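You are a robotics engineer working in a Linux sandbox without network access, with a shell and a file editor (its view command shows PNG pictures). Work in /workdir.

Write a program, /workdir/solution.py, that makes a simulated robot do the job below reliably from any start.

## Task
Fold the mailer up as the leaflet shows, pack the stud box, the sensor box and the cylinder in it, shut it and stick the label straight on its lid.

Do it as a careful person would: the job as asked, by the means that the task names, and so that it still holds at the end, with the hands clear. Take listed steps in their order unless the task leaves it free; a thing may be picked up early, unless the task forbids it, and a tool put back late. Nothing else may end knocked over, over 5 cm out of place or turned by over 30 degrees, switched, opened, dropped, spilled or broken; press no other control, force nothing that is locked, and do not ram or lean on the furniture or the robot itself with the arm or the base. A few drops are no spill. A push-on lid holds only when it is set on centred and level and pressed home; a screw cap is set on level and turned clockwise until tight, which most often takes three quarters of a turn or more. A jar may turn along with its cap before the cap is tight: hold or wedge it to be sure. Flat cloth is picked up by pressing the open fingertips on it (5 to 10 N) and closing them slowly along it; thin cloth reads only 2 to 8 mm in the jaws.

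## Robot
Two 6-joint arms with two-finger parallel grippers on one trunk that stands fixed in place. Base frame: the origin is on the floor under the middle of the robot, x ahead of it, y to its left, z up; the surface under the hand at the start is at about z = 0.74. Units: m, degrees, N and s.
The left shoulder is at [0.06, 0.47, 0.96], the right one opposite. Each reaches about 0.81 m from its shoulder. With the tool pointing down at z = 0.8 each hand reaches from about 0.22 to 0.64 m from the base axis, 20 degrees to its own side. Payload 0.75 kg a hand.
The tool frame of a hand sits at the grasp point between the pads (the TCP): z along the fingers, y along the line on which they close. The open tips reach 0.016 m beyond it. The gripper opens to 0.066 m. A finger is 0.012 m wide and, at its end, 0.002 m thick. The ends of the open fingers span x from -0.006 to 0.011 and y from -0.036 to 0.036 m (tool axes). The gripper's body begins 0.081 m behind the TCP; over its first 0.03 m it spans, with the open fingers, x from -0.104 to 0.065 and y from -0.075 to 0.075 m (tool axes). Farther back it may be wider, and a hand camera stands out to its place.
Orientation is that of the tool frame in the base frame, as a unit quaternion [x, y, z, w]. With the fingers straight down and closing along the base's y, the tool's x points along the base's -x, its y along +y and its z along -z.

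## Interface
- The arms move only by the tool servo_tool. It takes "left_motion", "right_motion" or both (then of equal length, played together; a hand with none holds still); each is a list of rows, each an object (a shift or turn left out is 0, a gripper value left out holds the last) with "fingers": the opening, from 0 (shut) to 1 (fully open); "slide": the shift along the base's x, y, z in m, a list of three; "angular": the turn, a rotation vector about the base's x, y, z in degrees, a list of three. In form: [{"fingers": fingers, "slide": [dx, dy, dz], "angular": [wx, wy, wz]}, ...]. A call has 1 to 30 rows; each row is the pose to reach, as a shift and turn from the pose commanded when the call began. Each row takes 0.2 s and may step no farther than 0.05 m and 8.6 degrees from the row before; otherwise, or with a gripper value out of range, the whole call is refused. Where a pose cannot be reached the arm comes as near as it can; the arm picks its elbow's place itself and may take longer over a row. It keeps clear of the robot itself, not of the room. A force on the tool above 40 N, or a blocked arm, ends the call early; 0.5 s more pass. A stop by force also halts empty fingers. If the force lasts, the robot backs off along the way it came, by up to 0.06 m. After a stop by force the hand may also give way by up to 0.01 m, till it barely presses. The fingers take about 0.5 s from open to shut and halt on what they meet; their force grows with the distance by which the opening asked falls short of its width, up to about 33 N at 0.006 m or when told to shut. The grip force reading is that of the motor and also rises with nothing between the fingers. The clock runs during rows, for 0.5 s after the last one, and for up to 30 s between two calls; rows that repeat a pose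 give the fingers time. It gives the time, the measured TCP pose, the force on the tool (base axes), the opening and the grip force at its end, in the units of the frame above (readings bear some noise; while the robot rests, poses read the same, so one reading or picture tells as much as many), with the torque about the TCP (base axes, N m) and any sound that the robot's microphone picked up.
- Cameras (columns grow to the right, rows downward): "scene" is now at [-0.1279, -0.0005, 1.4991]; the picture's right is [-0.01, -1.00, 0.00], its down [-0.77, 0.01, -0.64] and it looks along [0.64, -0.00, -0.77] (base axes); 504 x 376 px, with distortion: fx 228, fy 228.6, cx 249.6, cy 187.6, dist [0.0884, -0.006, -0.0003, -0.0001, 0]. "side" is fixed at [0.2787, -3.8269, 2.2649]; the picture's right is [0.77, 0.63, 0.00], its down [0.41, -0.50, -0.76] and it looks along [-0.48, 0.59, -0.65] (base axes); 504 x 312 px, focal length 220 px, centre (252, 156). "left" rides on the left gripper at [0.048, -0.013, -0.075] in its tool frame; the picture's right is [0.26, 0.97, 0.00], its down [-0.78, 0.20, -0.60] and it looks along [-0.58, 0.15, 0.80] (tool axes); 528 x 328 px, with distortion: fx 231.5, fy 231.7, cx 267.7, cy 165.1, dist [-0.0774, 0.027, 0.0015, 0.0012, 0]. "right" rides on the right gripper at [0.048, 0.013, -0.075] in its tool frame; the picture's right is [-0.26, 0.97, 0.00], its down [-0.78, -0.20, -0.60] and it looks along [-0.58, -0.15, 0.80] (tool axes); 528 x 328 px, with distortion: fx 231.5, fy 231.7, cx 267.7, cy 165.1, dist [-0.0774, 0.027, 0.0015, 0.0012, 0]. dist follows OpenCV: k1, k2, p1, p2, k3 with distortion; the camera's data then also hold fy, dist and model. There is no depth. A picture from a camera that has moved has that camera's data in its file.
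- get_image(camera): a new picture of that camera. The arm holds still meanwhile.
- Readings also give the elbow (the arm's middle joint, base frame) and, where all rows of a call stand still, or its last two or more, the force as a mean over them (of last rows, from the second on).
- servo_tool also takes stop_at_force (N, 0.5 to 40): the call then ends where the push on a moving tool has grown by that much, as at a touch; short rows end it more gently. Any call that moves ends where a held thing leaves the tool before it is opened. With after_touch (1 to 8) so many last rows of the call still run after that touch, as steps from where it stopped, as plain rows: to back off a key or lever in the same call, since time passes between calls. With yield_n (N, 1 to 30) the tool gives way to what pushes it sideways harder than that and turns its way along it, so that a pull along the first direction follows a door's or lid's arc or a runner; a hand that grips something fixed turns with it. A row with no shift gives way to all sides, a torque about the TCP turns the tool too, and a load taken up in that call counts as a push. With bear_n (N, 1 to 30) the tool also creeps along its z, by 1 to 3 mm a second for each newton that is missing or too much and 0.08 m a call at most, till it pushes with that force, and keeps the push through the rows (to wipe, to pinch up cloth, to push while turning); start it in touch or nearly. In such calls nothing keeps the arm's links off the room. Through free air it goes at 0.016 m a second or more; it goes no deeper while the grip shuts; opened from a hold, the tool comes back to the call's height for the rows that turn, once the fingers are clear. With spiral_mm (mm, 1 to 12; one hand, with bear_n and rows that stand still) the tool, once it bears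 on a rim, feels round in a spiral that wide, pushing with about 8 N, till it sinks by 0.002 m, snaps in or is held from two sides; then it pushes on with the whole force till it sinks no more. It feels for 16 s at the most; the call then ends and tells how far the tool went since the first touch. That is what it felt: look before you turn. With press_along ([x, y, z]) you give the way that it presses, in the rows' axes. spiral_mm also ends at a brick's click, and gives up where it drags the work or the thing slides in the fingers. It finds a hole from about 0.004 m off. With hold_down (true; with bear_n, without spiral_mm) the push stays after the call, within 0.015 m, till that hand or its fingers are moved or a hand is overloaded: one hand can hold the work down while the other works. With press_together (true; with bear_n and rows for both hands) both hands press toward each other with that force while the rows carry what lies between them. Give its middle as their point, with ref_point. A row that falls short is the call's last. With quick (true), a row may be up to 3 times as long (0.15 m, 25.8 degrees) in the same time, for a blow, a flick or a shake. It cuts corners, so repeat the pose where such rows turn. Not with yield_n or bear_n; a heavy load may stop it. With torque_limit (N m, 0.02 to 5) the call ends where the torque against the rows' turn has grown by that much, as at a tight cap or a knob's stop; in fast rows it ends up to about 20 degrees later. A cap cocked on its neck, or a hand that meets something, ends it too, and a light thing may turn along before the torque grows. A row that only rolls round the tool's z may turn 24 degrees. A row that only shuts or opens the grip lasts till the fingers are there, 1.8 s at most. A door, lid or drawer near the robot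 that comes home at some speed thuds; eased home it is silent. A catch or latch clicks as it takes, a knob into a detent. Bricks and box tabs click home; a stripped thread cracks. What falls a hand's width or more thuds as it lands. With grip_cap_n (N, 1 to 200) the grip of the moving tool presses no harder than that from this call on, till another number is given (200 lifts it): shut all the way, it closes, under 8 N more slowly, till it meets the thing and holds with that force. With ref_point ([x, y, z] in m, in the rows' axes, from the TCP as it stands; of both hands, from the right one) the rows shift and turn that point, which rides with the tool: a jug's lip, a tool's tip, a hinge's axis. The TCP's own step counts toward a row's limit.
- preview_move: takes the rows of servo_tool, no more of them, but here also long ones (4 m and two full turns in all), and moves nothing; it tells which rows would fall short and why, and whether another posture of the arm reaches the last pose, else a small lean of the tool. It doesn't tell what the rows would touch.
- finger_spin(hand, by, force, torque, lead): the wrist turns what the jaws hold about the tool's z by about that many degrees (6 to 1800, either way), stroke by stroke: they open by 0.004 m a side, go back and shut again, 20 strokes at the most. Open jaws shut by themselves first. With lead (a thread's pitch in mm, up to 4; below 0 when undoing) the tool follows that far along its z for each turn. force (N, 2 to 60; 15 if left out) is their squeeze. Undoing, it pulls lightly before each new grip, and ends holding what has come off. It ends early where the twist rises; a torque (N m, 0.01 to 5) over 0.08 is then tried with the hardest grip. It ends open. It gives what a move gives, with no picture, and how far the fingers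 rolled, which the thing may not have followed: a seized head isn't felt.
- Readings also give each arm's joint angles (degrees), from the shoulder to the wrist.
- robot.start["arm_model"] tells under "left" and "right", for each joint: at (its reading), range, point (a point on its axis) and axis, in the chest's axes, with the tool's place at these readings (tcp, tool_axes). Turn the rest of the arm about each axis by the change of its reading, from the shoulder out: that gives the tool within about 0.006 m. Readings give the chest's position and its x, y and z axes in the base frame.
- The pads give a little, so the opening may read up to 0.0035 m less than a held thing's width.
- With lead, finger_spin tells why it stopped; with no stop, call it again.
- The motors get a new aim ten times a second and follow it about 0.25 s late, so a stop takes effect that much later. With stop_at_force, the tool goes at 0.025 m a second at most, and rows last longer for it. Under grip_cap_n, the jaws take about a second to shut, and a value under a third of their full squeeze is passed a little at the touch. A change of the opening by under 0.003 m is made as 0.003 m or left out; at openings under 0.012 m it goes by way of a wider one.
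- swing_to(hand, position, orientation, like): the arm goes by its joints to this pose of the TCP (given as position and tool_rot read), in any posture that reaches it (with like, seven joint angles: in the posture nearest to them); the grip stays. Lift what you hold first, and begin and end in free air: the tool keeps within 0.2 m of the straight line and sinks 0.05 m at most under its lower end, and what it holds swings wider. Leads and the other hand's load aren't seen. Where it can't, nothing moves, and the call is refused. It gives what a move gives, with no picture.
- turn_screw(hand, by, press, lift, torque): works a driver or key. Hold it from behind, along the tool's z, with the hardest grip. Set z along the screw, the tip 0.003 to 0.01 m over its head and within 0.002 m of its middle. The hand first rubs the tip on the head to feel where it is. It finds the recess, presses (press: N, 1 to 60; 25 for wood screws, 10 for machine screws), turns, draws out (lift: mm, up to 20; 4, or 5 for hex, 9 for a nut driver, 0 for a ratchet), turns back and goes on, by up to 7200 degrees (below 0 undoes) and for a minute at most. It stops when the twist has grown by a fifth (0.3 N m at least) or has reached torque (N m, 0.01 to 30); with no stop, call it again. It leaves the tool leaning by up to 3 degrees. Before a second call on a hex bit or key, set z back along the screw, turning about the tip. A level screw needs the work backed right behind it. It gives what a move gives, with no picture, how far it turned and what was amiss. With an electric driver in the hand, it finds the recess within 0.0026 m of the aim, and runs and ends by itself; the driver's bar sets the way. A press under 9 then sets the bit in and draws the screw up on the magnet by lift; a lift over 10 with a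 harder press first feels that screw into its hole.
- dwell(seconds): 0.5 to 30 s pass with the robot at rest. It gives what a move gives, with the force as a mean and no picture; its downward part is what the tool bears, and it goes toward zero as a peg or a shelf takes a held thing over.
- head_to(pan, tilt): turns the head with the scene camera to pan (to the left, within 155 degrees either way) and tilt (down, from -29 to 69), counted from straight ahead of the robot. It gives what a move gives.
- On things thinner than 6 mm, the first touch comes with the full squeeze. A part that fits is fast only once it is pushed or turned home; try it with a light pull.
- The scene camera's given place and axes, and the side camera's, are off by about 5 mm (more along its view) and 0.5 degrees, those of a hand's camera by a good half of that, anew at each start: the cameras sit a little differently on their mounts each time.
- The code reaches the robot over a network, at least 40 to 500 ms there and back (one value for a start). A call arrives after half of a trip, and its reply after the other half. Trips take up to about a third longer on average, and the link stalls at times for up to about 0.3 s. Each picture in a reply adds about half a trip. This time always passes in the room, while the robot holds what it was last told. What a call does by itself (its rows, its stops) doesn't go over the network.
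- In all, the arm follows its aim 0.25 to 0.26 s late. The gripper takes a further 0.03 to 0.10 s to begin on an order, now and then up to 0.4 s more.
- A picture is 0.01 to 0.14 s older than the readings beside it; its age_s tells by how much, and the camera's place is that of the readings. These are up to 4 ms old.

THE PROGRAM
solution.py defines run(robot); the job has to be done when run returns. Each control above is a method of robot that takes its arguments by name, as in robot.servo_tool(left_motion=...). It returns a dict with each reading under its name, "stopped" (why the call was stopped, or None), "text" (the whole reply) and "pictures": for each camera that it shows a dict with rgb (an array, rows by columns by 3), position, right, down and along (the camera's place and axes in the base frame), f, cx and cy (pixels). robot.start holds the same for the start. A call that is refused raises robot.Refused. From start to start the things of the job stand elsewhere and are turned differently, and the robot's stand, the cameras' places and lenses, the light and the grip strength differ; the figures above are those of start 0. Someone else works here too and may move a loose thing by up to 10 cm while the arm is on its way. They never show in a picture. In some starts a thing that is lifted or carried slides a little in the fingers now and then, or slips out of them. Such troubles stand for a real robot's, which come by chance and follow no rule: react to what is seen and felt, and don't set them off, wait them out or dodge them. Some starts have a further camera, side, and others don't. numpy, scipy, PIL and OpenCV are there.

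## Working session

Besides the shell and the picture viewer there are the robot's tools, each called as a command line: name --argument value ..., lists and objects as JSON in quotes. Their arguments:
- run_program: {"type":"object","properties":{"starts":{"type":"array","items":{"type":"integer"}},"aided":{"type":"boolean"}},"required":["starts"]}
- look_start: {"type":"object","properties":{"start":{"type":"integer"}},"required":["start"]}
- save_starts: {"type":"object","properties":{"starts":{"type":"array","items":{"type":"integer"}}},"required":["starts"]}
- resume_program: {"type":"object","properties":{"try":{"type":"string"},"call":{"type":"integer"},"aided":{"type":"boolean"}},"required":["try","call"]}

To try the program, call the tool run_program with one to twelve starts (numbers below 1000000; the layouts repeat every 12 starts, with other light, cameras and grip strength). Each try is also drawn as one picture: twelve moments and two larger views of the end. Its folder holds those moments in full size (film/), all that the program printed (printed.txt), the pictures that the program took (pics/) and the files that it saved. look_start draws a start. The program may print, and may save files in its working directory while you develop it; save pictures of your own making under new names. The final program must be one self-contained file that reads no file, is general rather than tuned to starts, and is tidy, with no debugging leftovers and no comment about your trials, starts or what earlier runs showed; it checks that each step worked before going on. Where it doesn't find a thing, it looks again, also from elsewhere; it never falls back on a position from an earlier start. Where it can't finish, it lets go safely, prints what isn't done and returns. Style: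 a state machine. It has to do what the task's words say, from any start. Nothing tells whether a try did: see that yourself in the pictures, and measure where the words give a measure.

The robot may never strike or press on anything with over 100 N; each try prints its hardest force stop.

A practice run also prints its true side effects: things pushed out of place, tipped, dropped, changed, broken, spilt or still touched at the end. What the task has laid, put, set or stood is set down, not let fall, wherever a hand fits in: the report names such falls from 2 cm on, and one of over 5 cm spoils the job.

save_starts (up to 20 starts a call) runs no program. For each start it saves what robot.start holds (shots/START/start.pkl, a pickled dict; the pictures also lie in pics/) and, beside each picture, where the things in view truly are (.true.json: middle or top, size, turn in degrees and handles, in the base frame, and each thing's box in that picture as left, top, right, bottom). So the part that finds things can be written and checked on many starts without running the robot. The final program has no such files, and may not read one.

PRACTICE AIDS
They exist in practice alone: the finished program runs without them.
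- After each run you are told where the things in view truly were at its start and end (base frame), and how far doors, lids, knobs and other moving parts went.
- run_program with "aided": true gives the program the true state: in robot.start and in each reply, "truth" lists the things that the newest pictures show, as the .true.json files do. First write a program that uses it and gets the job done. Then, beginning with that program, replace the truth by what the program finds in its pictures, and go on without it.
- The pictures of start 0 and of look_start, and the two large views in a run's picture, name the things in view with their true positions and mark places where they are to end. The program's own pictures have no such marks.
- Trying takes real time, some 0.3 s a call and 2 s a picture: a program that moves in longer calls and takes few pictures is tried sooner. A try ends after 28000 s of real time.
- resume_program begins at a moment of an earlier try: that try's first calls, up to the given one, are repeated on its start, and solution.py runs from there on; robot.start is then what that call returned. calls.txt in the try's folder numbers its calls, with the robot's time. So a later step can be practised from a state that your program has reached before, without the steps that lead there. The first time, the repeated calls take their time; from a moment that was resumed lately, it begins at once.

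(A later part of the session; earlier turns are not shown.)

```bash
cd /workdir && ls -la . src dev runs && cat src/10_base.py src/20_arm.py
```

```text
.:
total 76
drwxr-xr-x  8 agent agent  4096 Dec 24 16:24 .
drwxr-xr-x 22 root  root   4096 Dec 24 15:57 ..
-rwxr-xr-x  1 agent agent   137 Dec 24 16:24 build.sh
drwxr-xr-x  2 agent agent  4096 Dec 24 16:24 dev
-rw-r--r--  1 agent agent   656 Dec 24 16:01 mont.py
drwxr-xr-x  2 agent agent  4096 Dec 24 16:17 pics
drwxr-xr-x 10 agent agent  4096 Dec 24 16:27 runs
drwxr-xr-x 34 agent agent  4096 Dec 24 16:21 shots
-rw-r--r--  1 agent agent 31105 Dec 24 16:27 solution.py
drwxr-xr-x  2 agent agent  4096 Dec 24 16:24 src
drwxr-xr-x  3 agent agent  4096 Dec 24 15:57 start0

dev:
total 24
drwxr-xr-x 2 agent agent 4096 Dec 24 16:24 .
drwxr-xr-x 8 agent agent 4096 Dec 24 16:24 ..
-rw-r--r-- 1 agent agent 1215 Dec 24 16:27 e1.py
-rw-r--r-- 1 agent agent 2888 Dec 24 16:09 flat.py
-rw-r--r-- 1 agent agent 2831 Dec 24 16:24 harness.py
-rw-r--r-- 1 agent agent 2224 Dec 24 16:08 kin.py

runs:
total 40
drwxr-xr-x 10 agent agent 4096 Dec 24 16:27 .
drwxr-xr-x  8 agent agent 4096 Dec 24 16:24 ..
drwxr-xr-x  4 agent agent 4096 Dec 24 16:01 002_start0
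drwxr-xr-x  4 agent agent 4096 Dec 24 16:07 003_start0
drwxr-xr-x  4 agent agent 4096 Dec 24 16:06 003_start11
drwxr-xr-x  4 agent agent 4096 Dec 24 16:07 003_start2
drwxr-xr-x  4 agent agent 4096 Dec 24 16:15 004_start11
drwxr-xr-x  4 agent agent 4096 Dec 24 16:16 004_start2
drwxr-xr-x  4 agent agent 4096 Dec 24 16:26 006_start2
drwxr-xr-x  4 agent agent 4096 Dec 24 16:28 007_start2

src:
total 44
drwxr-xr-x 2 agent agent  4096 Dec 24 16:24 .
drwxr-xr-x 8 agent agent  4096 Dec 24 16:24 ..
-rw-r--r-- 1 agent agent  2069 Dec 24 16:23 10_base.py
-rw-r--r-- 1 agent agent 11342 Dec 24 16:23 20_arm.py
-rw-r--r-- 1 agent agent 12966 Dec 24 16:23 30_view.py
-rw-r--r-- 1 agent agent   682 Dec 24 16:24 40_survey.py
import numpy as np
import cv2
from scipy.ndimage import map_coordinates
from scipy.optimize import least_squares
from scipy.spatial.transform import Rotation

SIDES = ('left', 'right')
SIGN = {'left': 1, 'right': -1}
MM = 0.001
TABLE = 0.74                                  # height of the bench top
DOWN = np.diag([-1.0, 1.0, -1.0])             # tool axes with the fingers straight down
TIP = np.array([3.3, 0.0, 16.0]) * MM         # middle of the fingertips in the tool frame
FULL_OPENING = 0.066


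class Trouble(Exception):
    """A step that cannot be finished."""


def rot(axis, degrees):
    return spin(np.radians(degrees) * np.eye(3)['xyz'.index(axis)])


def spin(vector):
    return cv2.Rodrigues(np.asarray(vector, float))[0]


def unspin(matrix):
    return Rotation.from_matrix(matrix).as_rotvec()


def unit(v):
    v = np.asarray(v, float)
    return v / (np.linalg.norm(v, axis=-1, keepdims=True) + 1e-12)


def wrap(degrees, period=360):
    return (degrees + period / 2) % period - period / 2


def attitude(yaw, lean_x=0.0, lean_y=0.0):
    """Tool axes: fingers down, turned by yaw, the wrist leaning toward +x and +y (degrees)."""
    return spin(np.radians([-lean_y, lean_x, 0.0])) @ rot('z', yaw) @ DOWN


class Place:
    """A frame on the bench top. Its own coordinates are in mm."""

    def __init__(self, x, y, angle):
        self.x, self.y, self.angle = x, y, angle
        self.origin, self.R = np.array([x, y, TABLE]), rot('z', angle)

    def world(self, local):
        return np.asarray(local, float) * MM @ self.R.T + self.origin

    def local(self, world):
        return (np.asarray(world) - self.origin) @ self.R / MM

    def pose(self, point, axes, at=TIP):
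        """The TCP pose that puts the tool's point `at` on a local point, with local tool axes."""
        R = self.R @ axes
        return self.world(point) - R @ at, R

    def shifted(self, dx, dy, turn):
        return Place(self.x + dx, self.y + dy, self.angle + turn)

    def __repr__(self):
        return '(%.4f, %.4f, %.1f)' % (self.x, self.y, self.angle)


# ---------------------------------------------------------------- arms

CAMERA_AT = {'left': np.array([48.0, -13.0, -75.0]) * MM, 'right': np.array([48.0, 13.0, -75.0]) * MM}
CAMERA_AXES = {'left': Rotation.from_matrix([[0.2555, -0.7753, -0.5776], [0.9668, 0.2052, 0.1521],
                                             [0.0, -0.5973, 0.802]]).as_matrix()}
CAMERA_AXES['right'] = np.diag([1, -1, 1]) @ CAMERA_AXES['left'] @ np.diag([-1, 1, 1])
JOINTS = [0, 1, 3, 4, 5, 6]
# Joint behaviour in radians; the terms "per lever" scale with the hand's lever arm about the joint.
STICTION = np.radians([0.18, 0.40, 0.42, 0.17, 0.25, 0.20])
STICTION_PER_LEVER = np.radians([0, 1.4, 0, 0, 0, 0])
SAG_PER_LEVER = np.radians([0, 2.9, 1.1, 1.0, 1.0, 0])
FLEX_PER_LEVER = np.radians([0, 0.2, 1.7, 1.0, 0, 0])
REVERSAL = np.radians([0.06, 0.08, 0.10, 0.15, 0.15, 0.2])


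class Arm:
    """One arm: its kinematics, its calibration and what it was last told."""

    def __init__(self, start, side):
        model = start['arm_model'][side]
        chest = np.array(start['chest position'])
        self.side = side
        self.zero = np.radians(np.array(model['at'])[JOINTS])
        self.limits = np.radians(np.array(model['range'])[JOINTS])
        self.points = np.array(model['point'])[JOINTS] + chest
        self.axes = unit(np.array(model['axis'])[JOINTS])
        self.tcp = np.array(model['tcp']) + chest
        self.tool = Rotation.from_matrix(np.array(model['tool_axes']).T).as_matrix()
        self.cal = np.zeros(15)               # joint offsets, camera shift, camera turn, base shift
        self.read(start)
        self.goal = self.q.copy()             # motor angles that are wanted
        self.slack = np.zeros(6)              # -1..1: the side on which each joint's friction is taken up
        self.sent = self.chain(self.aim(self.goal, self.slack))[:2]

    def read(self, reply):
        side = self.side
        q = np.radians(np.array(reply[side + '_joint angles'])[JOINTS])
        self.q = self.solve(np.array(reply[side + '_position']),
                            Rotation.from_quat(reply[side + '_tool_rot']).as_matrix(), q, true=False)[0]
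        self.width = reply[side + '_grip_width']
        self.force = np.array(reply[side + '_contact_force'])

    def chain(self, q):
        """TCP position, tool axes and Jacobian of the ideal arm."""
        R, t, axes, points = np.eye(3), np.zeros(3), [], []
        for axis, point, turn in zip(self.axes, self.points, q - self.zero):
            axes.append(R @ axis)
            points.append(R @ point + t)
            step = spin(axis * turn)
            t = t + R @ (point - step @ point)
            R = R @ step
        p, axes = R @ self.tcp + t, np.array(axes)
        return p, R @ self.tool, np.vstack([np.cross(axes, p - np.array(points)).T, axes.T])

    def levers(self, q):
        _, R, J = self.chain(q)
        return -(J[:3] + np.cross(J[3:].T, -0.12 * R[:, 2]).T)[2]

    def pose(self, q=None, cal=None):
        """The true TCP pose at given motor angles (by default, where the arm is)."""
        q = self.q if q is None else q
        cal = self.cal if cal is None else cal
        p, R, _ = self.chain(q + cal[:6] - FLEX_PER_LEVER * self.levers(q))
        return p + cal[12:15], R

    def camera(self, q=None, cal=None):
        cal = self.cal if cal is None else cal
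        p, R = self.pose(q, cal)
        return p + R @ (CAMERA_AT[self.side] + cal[6:9]), R @ CAMERA_AXES[self.side] @ spin(cal[9:12])

    def tip(self, at=TIP):
        p, R = self.pose()
        return p + R @ at

    def solve(self, p, R, q, true=True):
        """Motor angles for a pose, and whether the arm can take them."""
        if true:
            p, q = p - self.cal[12:15], q + self.cal[:6]
        for _ in range(40):
            p0, R0, J = self.chain(q)
            error = np.r_[p - p0, unspin(R @ R0.T)]
            if np.abs(error).max() < 1e-5:
                break
            step = np.linalg.solve(J.T @ J + 1e-6 * np.eye(6), J.T @ error)
            q = q + step * min(1.0, 0.3 / np.abs(step).max())
        if true:
            q = q - self.cal[:6] + FLEX_PER_LEVER * self.levers(q - self.cal[:6])
        inside = np.all(q > self.limits[:, 0] + 0.05) and np.all(q < self.limits[:, 1] - 0.05)
        return q, bool(np.abs(error).max() < 1e-3 and inside and q[2] > np.radians(22))

    def natural(self, p, R):
        """A first guess of the motor angles for a pose: elbow up, forearm rolled as little as it can be."""
        wrist = p - 0.2 * R[:, 2] - self.points[1]
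        heading = np.arctan2(wrist[1], wrist[0])
        q = np.array([heading * np.sign(self.axes[0][2]), 0.3, 1.7, 0.0, 0.0, 0.0])
        for _ in range(12):
            at, axes, J = self.chain(q)
            J = J[:3, :3] + np.cross(J[3:, :3].T, -0.2 * axes[:, 2]).T
            q[:3] += np.clip(np.linalg.lstsq(J, wrist + self.points[1] - at + 0.2 * axes[:, 2], rcond=1e-3)[0], -0.4, 0.4)
        _, axes, J = self.chain(q)
        along, across = J[3:, 3], J[3:, 4]
        forward = along * np.sign(along @ axes[:, 2])
        bend = np.cross(forward, R[:, 2])
        q[3] = np.arctan2(np.cross(across, bend) @ along, across @ bend)
        q[4] = np.arctan2(np.linalg.norm(bend), forward @ R[:, 2])
        _, axes, J = self.chain(q)
        q[5] = np.arctan2(np.cross(axes[:, 0], R[:, 0]) @ J[3:, 5], axes[:, 0] @ R[:, 0])
        return q

    def aim(self, q, slack):
        """The motor command that brings the joints to q against sag and friction."""
        levers = self.levers(q)
        return q - SAG_PER_LEVER * levers + slack * (STICTION + STICTION_PER_LEVER * np.abs(levers))

    def advance(self, q):
        """Takes q as the next goal and gives the pose to command for it."""
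        self.slack = np.clip(self.slack + (q - self.goal) / REVERSAL, -1, 1)
        self.goal = q
        return self.chain(self.aim(q, self.slack))[:2]

    def rebase(self):
        """In free air: takes the measured angles as the ones that the present command leads to."""
        self.goal = self.q.copy()
        self.sent = self.chain(self.aim(self.q, self.slack))[:2]

    def miss(self):
        """How far the fingertips are from their goal, as a vector."""
        p, R = self.pose(self.goal)
        return self.tip() - p - R @ TIP


class Hands:
    """Moves both arms along paths of true TCP poses."""

    def __init__(self, robot):
        self.robot = robot
        self.arms = {side: Arm(robot.start, side) for side in SIDES}
        self.reply = robot.start
        self.heard = ''

    def __getitem__(self, side):
        return self.arms[side]

    def take(self, reply):
        self.reply = reply
        self.heard += ' '.join(line for line in reply['text'].split('\n') if 'click' in line)
        for arm in self.arms.values():
            arm.read(reply)

    def trace(self, side, poses, speed):
        """Motor angles, one set a row, along straight lines through the poses."""
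        arm = self.arms[side]
        q, (p0, R0), rows = arm.goal, arm.pose(arm.goal), []
        for p, R in poses:
            turn, a, b = unspin(R @ R0.T), p0 + R0 @ TIP, p + R @ TIP
            n = int(max(np.linalg.norm(b - a) / (0.2 * speed), np.degrees(np.linalg.norm(turn)) / 5.5)) + 1
            for f in np.arange(1, n + 1) / n:
                Rf = spin(turn * f) @ R0
                q, fine = arm.solve(a + (b - a) * f - Rf @ TIP, Rf, q)
                if not fine:
                    raise Trouble('the %s hand cannot reach %s' % (side, np.round(p, 3)))
                rows.append(q)
            p0, R0 = p, R
        return rows

    def move(self, paths, speed=0.12, fingers=None, **options):
        """paths: for each moving hand its poses. fingers: for each hand the opening in m."""
        self.play({side: self.trace(side, poses, speed) for side, poses in paths.items()}, fingers, **options)

    def play(self, plans, fingers=None, **options):
        fingers = fingers or {}
        plans = {**{side: [self.arms[side].goal] for side in fingers}, **plans}
        count = max(map(len, plans.values()))
        aims = {side: [self.arms[side].advance(plan[int(np.ceil((i + 1) * len(plan) / count)) - 1])
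                       for i in range(count)] for side, plan in plans.items()}
        steps, last = [], {side: self.arms[side].sent for side in plans}
        for i in range(count):
            parts = max(int(max(np.linalg.norm(aims[s][i][0] - last[s][0]) / 0.045,
                                np.linalg.norm(unspin(aims[s][i][1] @ last[s][1].T)) / 0.14)) + 1 for s in plans)
            for f in np.arange(1, parts + 1) / parts:
                steps.append({s: (last[s][0] + f * (aims[s][i][0] - last[s][0]),
                                  spin(f * unspin(aims[s][i][1] @ last[s][1].T)) @ last[s][1]) for s in plans})
            last = steps[-1]
        steps.append(last)
        for first in range(0, len(steps), 30):
            call = {}
            for side in plans:
                arm = self.arms[side]
                p0, R0 = arm.sent
                rows = [{'slide': (step[side][0] - p0).tolist(),
                         'angular': np.degrees(unspin(step[side][1] @ R0.T)).tolist()}
                        for step in steps[first:first + 30]]
                if side in fingers and first == 0:
                    rows[0]['fingers'] = float(np.clip(fingers[side] / FULL_OPENING, 0, 1))
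                call[side + '_motion'] = rows
                arm.sent = steps[first:first + 30][-1][side]
            self.take(self.robot.servo_tool(**call, **options))
            if self.reply['stopped'] or 'approached as far' in self.reply['text']:
                for side in plans:
                    self.arms[side].slack[:] = 0
                    self.arms[side].rebase()
                raise Trouble('a move was cut short: %s' % (self.reply['stopped'] or self.reply['text']))

    def go(self, side, *poses, speed=0.12, fingers=None, **options):
        self.move({side: poses}, speed, None if fingers is None else {side: fingers}, **options)

    def swing(self, poses, fingers=None):
        """Goes by the joints to one pose for each hand; for long ways through free air."""
        plans = {}
        for side, (p, R) in poses.items():
            arm = self.arms[side]
            q, fine = arm.solve(p, R, arm.natural(p, R))
            if not fine:
                raise Trouble('the %s hand cannot reach %s' % (side, np.round(p, 3)))
            n = int(max(np.abs(q - arm.goal) / np.radians([4, 4, 6, 7, 7, 7]))) + 1
            plans[side] = [arm.goal + (q - arm.goal) * f for f in np.arange(1, n + 1) / n]
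        self.play(plans, fingers)

    def settle(self, side, within=1.2 * MM, tries=3):
        """In free air: corrects the arm till its fingertips are on their goal."""
        arm = self.arms[side]
        goal = arm.goal
        for _ in range(tries):
            if np.linalg.norm(arm.miss()) < within:
                break
            arm.rebase()
            self.play({side: [goal]})
        arm.rebase()

    def grip(self, side, width, **options):
        self.play({side: [self.arms[side].goal] * 3}, {side: width}, **options)

    def shoot(self, camera):
        picture = self.robot.get_image(camera=camera)['pictures'][camera]
        return View(picture, self.arms.get(camera))
```

```bash
cd /workdir && cat src/30_view.py src/40_survey.py dev/harness.py dev/e1.py build.sh
```

```text
# ---------------------------------------------------------------- pictures

class View:
    """A picture, with the motor angles at which a hand camera took it."""

    def __init__(self, picture, arm=None):
        self.arm = arm
        self.q = None if arm is None else arm.q.copy()
        self.width = None if arm is None else arm.width
        self.lens = (picture['f'], picture.get('fy', picture['f']), picture['cx'], picture['cy'])
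        self.dist = np.array(picture.get('dist', np.zeros(5)), float)
        self.given = (np.array(picture['position']), Rotation.from_matrix(
            np.array([picture['right'], picture['down'], picture['along']]).T).as_matrix())
        self.rgb = cv2.GaussianBlur(np.asarray(picture['rgb'], np.float32), (0, 0), 0.7)
        self.gray = self.rgb.mean(2)
        self.warm = self.rgb[..., 0] - self.rgb[..., 2]
        self.tint = self.warm / (3 * self.gray + 20)
        self.camera = self.given if arm is None else arm.camera()

    def project(self, points, camera=None):
        c, R = camera or self.camera
        X = (np.asarray(points) - c) @ R
        z = np.maximum(X[..., 2], 1e-3)
        x, y = X[..., 0] / z, X[..., 1] / z
        k1, k2, p1, p2, _ = self.dist
        r2 = np.minimum(x * x + y * y, 4.0)
        g = 1 + k1 * r2 + k2 * r2 * r2
        fx, fy, cx, cy = self.lens
        return np.stack([fx * (x * g + 2 * p1 * x * y + p2 * (r2 + 2 * x * x)) + cx,
                         fy * (y * g + p1 * (r2 + 2 * y * y) + 2 * p2 * x * y) + cy], -1)

    def sample(self, image, uv):
        return map_coordinates(image, [uv[..., 1], uv[..., 0]], order=1, cval=np.nan)

    def normals(self, points, tangents, outward, camera=None):
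        """Pixels of edge points and the edge's normals there, pointing outward."""
        uv = self.project(points, camera)
        t = unit(self.project(points + tangents * MM, camera) - uv)
        n = np.stack([t[:, 1], -t[:, 0]], -1)
        return uv, n * np.sign(((self.project(points + outward * MM, camera) - uv) * n).sum(1))[:, None]

    def resample(self, points):
        uv = self.project(points).astype(np.float32)
        return cv2.remap(self.rgb, uv[..., 0], uv[..., 1], cv2.INTER_LINEAR)


def robust_step(J, r, scale, prior):
    """The step x that best makes J x = r, with outliers beyond scale, and its information matrix."""
    x = np.zeros(J.shape[1])
    for _ in range(6):
        w = 1 / (1 + ((r - J @ x) / scale) ** 2)
        A = J.T @ (J * w[:, None])
        x = np.linalg.solve(A + prior, J.T @ (w * r))
    return x, A


def polyline_samples(lines, step):
    """Points along half of a symmetric outline, mirrored too, with their outward normals."""
    points, normals = [], []
    for line in lines:
        for a, b in zip(np.array(line[:-1], float), np.array(line[1:], float)):
            n, t = max(1, int(np.linalg.norm(b - a) / step)), unit(b - a)
            for f in (np.arange(n) + 0.5) / n:
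                for sign in (1, -1):
                    points.append([*(a + f * (b - a)) * [1, sign], 0])
                    normals.append([-t[1], t[0] * sign, 0])
    return np.array(points), np.array(normals)


# The flat blank in mm: X runs toward the lid, Y to the left, from the middle of the floor panel.
BLANK_EDGES = [[(-119.5, 12), (-119.5, 93)], [(-117, 99), (-117, 122), (-103, 147.5), (-61, 147.5)],
               [(-58, 150), (-58, 161)], [(-54.5, 170), (-52.5, 230), (-42, 230)], [(-17, 230), (17, 230)],
               [(42, 230), (52.5, 230), (54.5, 170)], [(58, 161), (58, 150)],
               [(61, 147.5), (103, 147.5), (117, 122), (117, 103)],
               [(127, 103.5), (136.5, 117.5), (150, 130.5), (169, 141), (204.5, 141), (222.5, 90)],
               [(242, 83), (270, 83), (283, 77), (288.7, 64), (288.7, 0)]]
BLANK_HALF = [p for line in BLANK_EDGES[:8] for p in line] + [(120, 88)] + BLANK_EDGES[8] + BLANK_EDGES[9]
BLANK = np.array(BLANK_HALF + [(x, -y) for x, y in BLANK_HALF[::-1]], np.float32)
EDGE_POINTS, EDGE_NORMALS = polyline_samples(BLANK_EDGES, 6)


def cardness(view):
    """From +1 on brown card to -1 on the blue bench; 0 on what is dark or of another colour."""
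    return np.clip((view.tint - 0.05) / 0.08, -1, 1) * np.clip((view.gray - 30) / 15, 0, 1) * (view.tint < 0.42)


def blank_edges(view, place, camera, radius):
    """Seeks the blank's rim near where it should be. Gives its points, pixels, normals and offsets."""
    points, outward = place.world(EDGE_POINTS), EDGE_NORMALS @ place.R.T
    points[:, 2] += np.where(((camera[0] - points) * outward).sum(1) > 0, 0.5, 3.0) * MM
    uv, n = view.normals(points, np.cross(outward, [0, 0, 1]), outward, camera)
    s = np.arange(-radius - 4, radius + 4.01, 0.5)
    line = uv[:, None] + s[None, :, None] * n[:, None]
    tint, gray, warm = (view.sample(image, line) for image in (view.tint, view.gray, view.warm))
    fits = (tint[:, :-16] > 0.10) & (tint[:, 16:] < tint[:, :-16] - 0.16) & (gray[:, 16:] > 28)
    slope = np.nan_to_num(np.where(fits, warm[:, 7:-9] - warm[:, 9:-7], 0))
    near = np.clip(slope.argmax(1)[:, None] + np.arange(-2, 3), 0, slope.shape[1] - 1)
    w = np.maximum(np.take_along_axis(slope, near, 1), 0) ** 2
    offset = (w * s[8:-8][near]).sum(1) / (w.sum(1) + 1e-9)
    ok = (slope.max(1) > 3) & (((points - camera[0]) @ camera[1])[:, 2] > 0.03)
    return points[ok], uv[ok], n[ok], offset[ok]


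def blank_match(view, card, place, camera):
    """How well card lies just inside, and bench just outside, the blank's rim."""
    inner, outer = (np.nan_to_num(view.sample(card, view.project(place.world(EDGE_POINTS + d * EDGE_NORMALS), camera)))
                    for d in (-7, 7))
    return float(np.sum(inner - outer))


def fit_camera(view, place, search):
    """The true pose of a hand camera from the flat blank, its information matrix and the rim points seen."""
    c, R = view.camera
    if search:
        card, pivot = cv2.GaussianBlur(cardness(view), (0, 0), 3), view.arm.pose(view.q)[0]
        best = np.zeros(3)
        for step, n in ((2.0, 3), (0.8, 1)):
            grid = best + np.radians(step) * (np.indices((2 * n + 1,) * 3).reshape(3, -1).T - n)
            best = max(grid, key=lambda v: blank_match(view, card, place, (pivot + spin(v) @ (c - pivot), spin(v) @ R)))
        c, R = pivot + spin(best) @ (c - pivot), spin(best) @ R
    for radius in (14, 10, 6, 4, 3, 2, 2) if search else (6, 4, 2, 2):
        points, uv, n, offset = blank_edges(view, place, (c, R), radius)
        if len(points) < 25:
            return (c, R), np.zeros((6, 6)), 0
        J = np.array([((view.project(points, (c + e[:3], spin(e[3:]) @ R)) - uv) * n).sum(1) / 1e-5
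                      for e in np.eye(6) * 1e-5]).T
        x, A = robust_step(J, offset, max(0.7, radius / 4), np.diag([1e4] * 3 + [300] * 3) * (3 if radius > 6 else 0.2))
        c, R = c + x[:3], spin(x[3:]) @ R
    return (c, R), A, int(np.sum(np.abs(offset - J @ x) < 1.0))


def find_blank(view):
    """The place of the flat blank in a scene picture, or None."""
    cell = 4 * MM
    x, y = np.meshgrid(np.arange(-0.15, 0.9, cell), np.arange(-0.6, 0.75, cell), indexing='ij')
    uv = view.project(np.stack([x, y, np.full_like(x, TABLE)], -1))
    card = np.nan_to_num(view.sample(cardness(view), uv)).astype(np.float32) * (x > 0.19) * (x < 0.72)
    best = (0, None)
    for angle in range(-90, 91, 3):
        shape = np.zeros((161, 161), np.uint8)
        cv2.fillPoly(shape, [np.round((BLANK @ rot('z', angle)[:2, :2].T)[:, ::-1] / 4 + 80).astype(np.int32)], 1)
        pattern = 2.0 * shape - cv2.dilate(shape, np.ones((11, 11)))
        score = cv2.matchTemplate(card.astype(np.float32), pattern.astype(np.float32), cv2.TM_CCORR)
        i, j = np.unravel_index(score.argmax(), score.shape)
        if score[i, j] / np.abs(pattern).sum() > best[0]:
            best = (score[i, j] / np.abs(pattern).sum(), Place(x[i + 80, 0], y[0, j + 80], angle))
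    return fit_blank([view], best[1], (4, 3, 2, 2))[0] if best[0] > 0.35 else None


def fit_blank(views, place, radii):
    """Refines the place of the flat blank. Also gives the number of rim points that agree."""
    for radius in radii:
        J, r = [], []
        for view in views:
            points, uv, n, offset = blank_edges(view, place, view.camera, radius)
            arm = points - place.origin
            J.append(np.array([((view.project(points + d * 1e-5) - uv) * n).sum(1) / 1e-5
                               for d in (np.array([1, 0, 0]), np.array([0, 1, 0]), np.cross([0, 0, 1], arm))]).T)
            r.append(offset)
        J, r = np.vstack(J), np.concatenate(r)
        x, _ = robust_step(J, r, max(1.0, radius / 3), np.eye(3) * 100)
        place = place.shifted(x[0], x[1], np.degrees(x[2]))
    return place, int(np.sum(np.abs(r - J @ x) < 1.5))


# ---------------------------------------------------------------- calibration

def finger_edges():
    """Points and tangents along the outline of the open fingers as their camera sees them."""
    corners = np.array([[-9.87, 35, -9], [-1.83, 33, 15.9], [8.41, 33.1, 15.9], [13.76, 43, -9]]) * MM
    spans = (np.linspace(0, 0.92, 8), np.linspace(0.2, 0.8, 6), np.linspace(0.08, 1, 8))
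    points = np.vstack([a + f[:, None] * (b - a) for a, b, f in zip(corners, corners[1:], spans)])
    tangents = np.vstack([np.tile(unit(b - a), (len(f), 1)) for a, b, f in zip(corners, corners[1:], spans)])
    return np.vstack([points, points * [1, -1, 1]]), np.vstack([tangents, tangents * [1, -1, 1]])


def fit_mount(views):
    """How a hand camera sits on its mount, from the outline of its open fingers. Also the information matrix."""
    view, side = views[0], views[0].arm.side
    gray = np.mean([v.gray for v in views], 0)
    points, tangents = finger_edges()
    middles = np.repeat(points.reshape(2, -1, 3).mean(1), len(points) // 2, 0)
    x, prior = np.zeros(6), np.diag([1 / 0.003 ** 2] * 3 + [1 / 0.005 ** 2] * 3)

    def camera(x):
        return CAMERA_AT[side] + x[:3], CAMERA_AXES[side] @ spin(x[3:])

    for radius in (16, 10, 5, 2, 2):
        uv, n = view.normals(points, tangents, unit(points - middles), camera(x))
        s = np.arange(-radius - 1, radius + 1.01, 0.25)
        profile = np.nan_to_num(view.sample(gray, uv[:, None] + s[None, :, None] * n[:, None]))
        slope = (profile[:, 8:] - profile[:, :-8]) * (radius < 3 or profile[:, :-8] < np.median(profile[:, 0]) + 15)
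        ok = slope.max(1) > 8
        J = np.array([((view.project(points, camera(x + e)) - uv) * n).sum(1) / 1e-5 for e in np.eye(6) * 1e-5]).T[ok]
        x, A = robust_step(J, s[4:-4][slope.argmax(1)][ok] + J @ x, max(0.5, radius / 3), prior)
    return x, A + prior


CAL_SPREAD = np.r_[np.radians([1.0, 1.0, 1.0, 3.0, 3.0, 3.0]), [0.003] * 3, [0.005] * 3, [0.001] * 3]


def calibrate(arms, sightings, places, seen):
    """Fits both arms' errors, and the places at which the blank lay, to the camera poses found from it.

    sightings: (view, index of the place); seen: the places as the scene camera gave them."""
    mounts = {side: fit_mount([v for v, _ in sightings if v.arm.side == side])
              for side in SIDES if any(v.arm.side == side for v, _ in sightings)}
    for search in (True, False):
        found = []
        for view, k in sightings:
            view.camera = view.arm.camera(view.q)
            (c, R), A, count = fit_camera(view, places[k], search and not view.arm.cal.any())
            if count >= 35:
                spread = 1.5 * np.linalg.inv(A + np.eye(6)) + np.diag([0.0007 ** 2] * 3 + [0.002 ** 2] * 3)
                found.append((view, k, places[k].local(c), places[k].R.T @ R, np.linalg.inv(np.linalg.cholesky(spread))))

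        def unpack(x):
            return {'left': x[:15], 'right': x[15:30]}, [s.shifted(*d) for s, d in zip(seen, x[30:].reshape(-1, 3))]

        def errors(x):
            cals, at = unpack(x)
            out = [x[:30] / np.tile(CAL_SPREAD, 2) * np.tile([1] * 6 + [0.1] * 6 + [1] * 3, 2),
                   (x[30:].reshape(-1, 3) / [0.007, 0.007, 0.7]).ravel()]
            out += [np.linalg.cholesky(A).T @ (cals[side][6:12] - m) for side, (m, A) in mounts.items()]
            for view, k, c, R, weight in found:
                c0, R0 = view.arm.camera(view.q, cals[view.arm.side])
                out.append(weight @ np.r_[at[k].world(c) - c0, unspin(at[k].R @ R @ R0.T)])
            return np.concatenate(out)

        x = np.r_[arms['left'].cal, arms['right'].cal,
                  np.ravel([(p.x - s.x, p.y - s.y, p.angle - s.angle) for p, s in zip(places, seen)])]
        scale = np.r_[CAL_SPREAD, CAL_SPREAD, np.tile([0.005, 0.005, 0.5], len(seen))]
        fit = least_squares(errors, x, loss='soft_l1', f_scale=1.5, x_scale=scale, max_nfev=6)
        cals, places = unpack(fit.x)
        for side in mounts:
            arms[side].cal = cals[side].copy()
    return places, {side: sum(f[0].arm.side == side for f in found) for side in SIDES}, fit.cost / max(1, len(found))


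# ---------------------------------------------------------------- survey

def rest_pose(side):
    R = attitude(-20 * SIGN[side])
    return np.array([0.27, 0.43 * SIGN[side], 0.98]) - R @ TIP, R


def survey_poses(side, place):
    """Poses from which a hand camera sees much of the flat blank, with the wrist held in different ways."""
    s = SIGN[side]
    middle = Place(np.clip(place.x, 0.30, 0.36), s * max(s * place.y, -0.05), 0)
    return [middle.pose([x, s * y, z], attitude(s * yaw, 0, s * lean)) for x, y, z, yaw, lean in
            ((0, 150, 125, -90, 0), (90, 110, 105, -135, 5), (10, 110, 85, -85, 30), (0, 60, 60, -60, 15),
             (-30, 70, 80, -5, 30))]


# ================= development harness
import pickle, os, time
np.set_printoptions(precision=1, suppress=True, linewidth=200)
SHORT={'back wall':'B','front wall':'F','lid':'lid','outer wall':'o','wall top':'t','inner wall':'i','back ear':'be','front ear':'fe','lid wing':'w'}
class Spy:
    def __init__(s,robot,n=0): s.r=robot; s.start=robot.start; s.Refused=robot.Refused; s.n=n; s.truth=robot.start.get('truth'); s.log=[]
    def __getattr__(s,k):
        f=getattr(s.r,k)
        def g(**kw):
            s.n+=1; r=f(**kw); s.truth=r.get('truth',s.truth)
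            if 'text' in r:
                for l in r['text'].split('\n'):
                    if not l.startswith(('left_','right_','chest','head','time','taken','truth')) and 'allow a turn' not in l: print('   [%d] %s'%(s.n,l[:170]))
            return r
        return g
def true_place(spy):
    for t in spy.truth or []:
        if t['name']=='mailer': return Place(t['centre'][0],t['centre'][1],t['yaw']+90)
def angles(spy):
    o={}
    for t in spy.truth or []:
        if 'now' in t:
            n=t['name'][7:]; p=''
            if n.startswith(('left','right')): p=n[0].upper(); n=n.split(' ',1)[1]
            o[p+SHORT.get(n,n)]=t['now']
    return o
def tell(H,place,tag='',sides=SIDES):
    spy=H.robot; m=[t for t in spy.truth or [] if t['name']=='mailer']
    s=''
    if m: s='m(%.0f,%.0f,%.0f,a%.0f,t%.0f)'%(*place.local(m[0]['centre']),m[0]['yaw']+90-place.angle,m[0]['tilt'])
    print('%d %s'%(spy.n,tag),s,' '.join('%s=%.0f'%kv for kv in sorted(angles(spy).items()) if abs(kv[1])>=1.5),'|',
          ' '.join('%s(%.0f,%.0f,%.0f)e(%.0f,%.0f,%.0f)f(%.0f,%.0f,%.0f)w%.0f'%(h[0],*place.local(H[h].tip()),*(H[h].miss()@place.R*1000),*(H[h].force@place.R),H[h].width*1000) for h in sides))
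def save(name,H,**kw):
    pickle.dump(dict(n=H.robot.n,arms={h:vars(a) for h,a in H.arms.items()},kw={k:(('P',v.x,v.y,v.angle) if isinstance(v,Place) else v) for k,v in kw.items()}),open('ck_%s.pkl'%name,'wb'))
    print('checkpoint',name,'at call',H.robot.n)
def load(robot,path):
    d=pickle.load(open(path,'rb')); H=Hands.__new__(Hands); H.robot=Spy(robot,d['n']); H.arms={}; H.reply=robot.start; H.heard=''
    for h,v in d['arms'].items():
        a=Arm.__new__(Arm); vars(a).update(v); H.arms[h]=a
    return H,{k:(Place(*v[1:]) if isinstance(v,tuple) and v[0]=='P' else v) for k,v in d['kw'].items()}
def survey(H):
    H.swing({s:rest_pose(s) for s in SIDES},{s:FULL_OPENING for s in SIDES})
    for s in SIDES: H[s].rebase()
    place=find_blank(H.shoot('scene')); S=[]
    for s in SIDES:
        for p in survey_poses(s,place):
            H.swing({s:p}); H[s].rebase(); S.append((H.shoot(s),0))
        H.swing({s:rest_pose(s)}); H[s].rebase()
    out=calibrate(H.arms,S,[place],[place]); print(place,out,true_place(H.robot))
    return out[0][0]
def run(robot):
    H,d=load(robot,'/workdir/runs/006_start2/ck_cal.pkl'); P=d['P']
    def jm(s): a=H[s]; return ' '.join('%.2f'%v for v in np.degrees(a.q-a.goal))
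    A=attitude(90,0,-25)
    H.swing({'right':P.pose([0,-40,50],A)},{'right':0}); H.settle('right')
    for z in(12,6,4,2,0,-2):
        H.go('right',P.pose([0,-40,z],A),speed=.04); tell(H,P,'z%d '%z+jm('right'),['right'])
    B=attitude(0,0,40); w=0.03; low=TIP+[0,w/2,0]
    def L(y,z,tag,sp=.04): H.go('left',P.pose([0,y,z],B,low),speed=sp); tell(H,P,'%s %d,%d '%(tag,y,z)+str(P.local(H['left'].tip(low)))+' '+(jm('left') if z<10 else ''),['left'] if z<10 else [])
    H.swing({'left':P.pose([0,242,50],B,low)},{'left':w}); H.settle('left')
    L(242,10,'near')
    for z in(5,3,2,1,0,1.5): L(242,z,'z')
    L(236,1.5,'in'); L(231,1.5,'in'); L(227,1.5,'in')
    L(226,4,'up');L(225,9,'up');L(224,15,'up');L(220,25,'up'); H.shoot('left')
    L(205,35,'in');L(180,35,'in');L(160,35,'in'); H.shoot('scene')
    L(200,20,'back');L(230,20,'back')
    L(130,35,'in');L(200,35,'back');L(101,35,'in'); H.shoot('scene');L(130,35,'back');L(160,35,'back');L(200,35,'back')
    L(85,35,'in'); L(160,35,'back')
    H.robot.dwell(seconds=20); tell(H,P,'dwell')
#!/bin/bash
cd /workdir; cat src/*.py dev/harness.py "$1" > solution.py && python3 -c "import ast;ast.parse(open('solution.py').read())"
```

```bash
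cd /workdir && cat runs/007_start2/printed.txt; ls runs/007_start2/pics runs/007_start2/film; ls start0/pics; cat start0/pics/000_scene.true.json 2>/dev/null | head -c 5000
```

```text
30 z12 0.03 0.07 -0.18 -0.70 0.39 0.67 m(2,3,1,a0,t0)  | r(-0,-40,12)e(-0,-0,-0)f(-1,-1,2)w0
31 z6 0.04 0.03 -0.17 -0.31 0.01 0.17 m(2,3,1,a0,t0)  | r(0,-39,6)e(0,1,0)f(-1,-2,3)w0
32 z4 0.00 -0.19 -0.18 -0.23 0.11 0.19 m(3,3,1,a0,t0)  | r(1,-39,6)e(1,1,2)f(-2,-4,6)w0
33 z2 0.04 -0.41 -0.17 -0.49 0.17 0.49 m(3,4,1,a0,t0)  | r(1,-38,6)e(1,2,4)f(-3,-5,7)w0
34 z0 0.05 -0.57 -0.44 -0.78 0.44 0.86 m(4,5,1,a-1,t0)  | r(1,-37,6)e(1,3,6)f(-3,-6,10)w0
35 z-2 -0.04 -0.66 -0.56 -0.02 0.42 -0.14 m(3,7,1,a-1,t0)  | r(2,-35,6)e(2,5,8)f(-3,-7,12)w0
39 near 242,10 [ -0.7 241.7  11.7]  m(4,8,1,a-1,t0)  | 
40 z 242,5 [ -0.  242.1   6.6] -0.08 -0.33 0.19 0.10 0.11 -0.09 m(4,8,1,a-1,t0)  | l(-0,231,16)e(0,0,2)f(-3,2,2)w30
41 z 242,3 [  0.4 241.5   4.9] -0.02 -0.35 0.22 0.47 0.08 -0.27 m(4,8,1,a-1,t0)  | l(0,230,15)e(0,-0,2)f(-2,1,3)w30
42 z 242,2 [  0.2 241.7   3.1] -0.00 -0.21 0.16 0.35 0.03 -0.17 m(4,8,1,a-1,t0)  | l(0,230,13)e(0,-0,1)f(-3,1,3)w30
43 z 242,1 [  0.7 241.6   2.4] -0.00 -0.24 0.06 0.19 0.04 0.04 m(4,9,1,a-1,t0)  | l(1,230,12)e(1,-0,1)f(-3,-0,3)w30
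44 z 242,0 [  0.6 241.8   1.5] -0.04 -0.26 0.05 0.01 0.09 -0.05 m(4,9,1,a-1,t0)  | l(1,230,11)e(1,-0,2)f(-3,1,2)w30
45 z 242,1 [  1.8 241.7   2. ] -0.03 -0.03 -0.06 0.51 -0.09 -0.11 m(4,9,1,a-1,t0)  | l(2,230,12)e(2,-0,1)f(2,-1,-3)w30
46 in 236,1 [  0.1 236.4   2.5] -0.08 -0.26 0.31 0.56 -0.07 -0.37 m(4,9,1,a-1,t0)  | l(0,225,12)e(0,0,1)f(-3,4,2)w30
47 in 231,1 [  1.  235.9   2.4] -0.95 -0.33 0.58 0.41 0.05 -0.66 m(5,8,1,a-1,t0)  | l(1,224,12)e(1,5,1)f(-7,13,9)w31
48 in 227,1 [  2.1 234.6   2.3] -1.47 -0.34 0.51 -0.21 0.13 -0.42 m(5,7,1,a-1,t0)  | l(2,223,12)e(2,8,1)f(-6,18,15)w31
49 up 226,4 [  2.6 234.3   2.7] -1.20 -0.18 0.49 0.03 -0.62 -0.31 m(5,7,1,a-1,t0)  | l(3,223,12)e(3,8,-1)f(-2,14,-0)w31
50 up 225,9 [  2.7 234.1   6.1] -1.28 0.10 0.27 -0.54 -0.67 -0.13 m(5,7,1,a-1,t0) Li=2 | l(3,223,16)e(3,9,-3)f(1,12,-3)w31
51 up 224,15 [  3.1 233.2  13.2]  m(5,7,1,a-1,t0) Li=5 Lt=5 | 
52 up 220,25 [  3.4 230.3  21.8]  m(6,7,1,a-1,t0) Li=10 Lt=8 | 
54 in 205,35 [  6.8 215.6  36.7]  m(8,-1,1,a-1,t0) Li=22 Lt=11 | 
   [55] stops so far: 1, the hardest at 40 N
   [55] stopped in row 5 (right hand): the force on the tool passed its limit at 40 N (the readings are from after the stop); the commanded pose is now the measured one
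Traceback (most recent call last):
  File "solution.py", line 627, in run
    L(205,35,'in');L(180,35,'in');L(160,35,'in'); H.shoot('scene')
                   ~^^^^^^^^^^^^^
  File "solution.py", line 621, in L
    def L(y,z,tag,sp=.04): H.go('left',P.pose([0,y,z],B,low),speed=sp); tell(H,P,'%s %d,%d '%(tag,y,z)+str(P.local(H['left'].tip(low)))+' '+(jm('left') if z<10 else ''),['left'] if z<10 else [])
                           ~~~~^^^^^^^^^^^^^^^^^^^^^^^^^^^^^^^^^^^^^^^
  File "solution.py", line 275, in go
    self.move({side: poses}, speed, None if fingers is None else {side: fingers}, **options)
    ~~~~~~~~~^^^^^^^^^^^^^^^^^^^^^^^^^^^^^^^^^^^^^^^^^^^^^^^^^^^^^^^^^^^^^^^^^^^^^^^^^^^^^^^
  File "solution.py", line 238, in move
    self.play({side: self.trace(side, poses, speed) for side, poses in paths.items()}, fingers, **options)
    ~~~~~~~~~^^^^^^^^^^^^^^^^^^^^^^^^^^^^^^^^^^^^^^^^^^^^^^^^^^^^^^^^^^^^^^^^^^^^^^^^^^^^^^^^^^^^^^^^^^^^^
  File "solution.py", line 272, in play
    raise Trouble('a move was cut short: %s' % (self.reply['stopped'] or self.reply['text']))
<run_path>.Trouble: a move was cut short: stopped in row 5 (right hand): the force on the tool passed its limit at 40 N (the readings are from after the stop); the commanded pose is now the measured one
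runs/007_start2/film:
00_0s.png
01_8s.png
02_24s.png
03_32s.png
04_48s.png
05_57s.png
06_69s.png
07_75s.png
08_86s.png
09_92s.png
10_105s.png
11_107s.png

runs/007_start2/pics:
032_scene.json
032_scene.png
067_left.json
067_left.png
000_left.json
000_left.png
000_right.json
000_right.png
000_scene.json
000_scene.png
000_side.json
000_side.png
```

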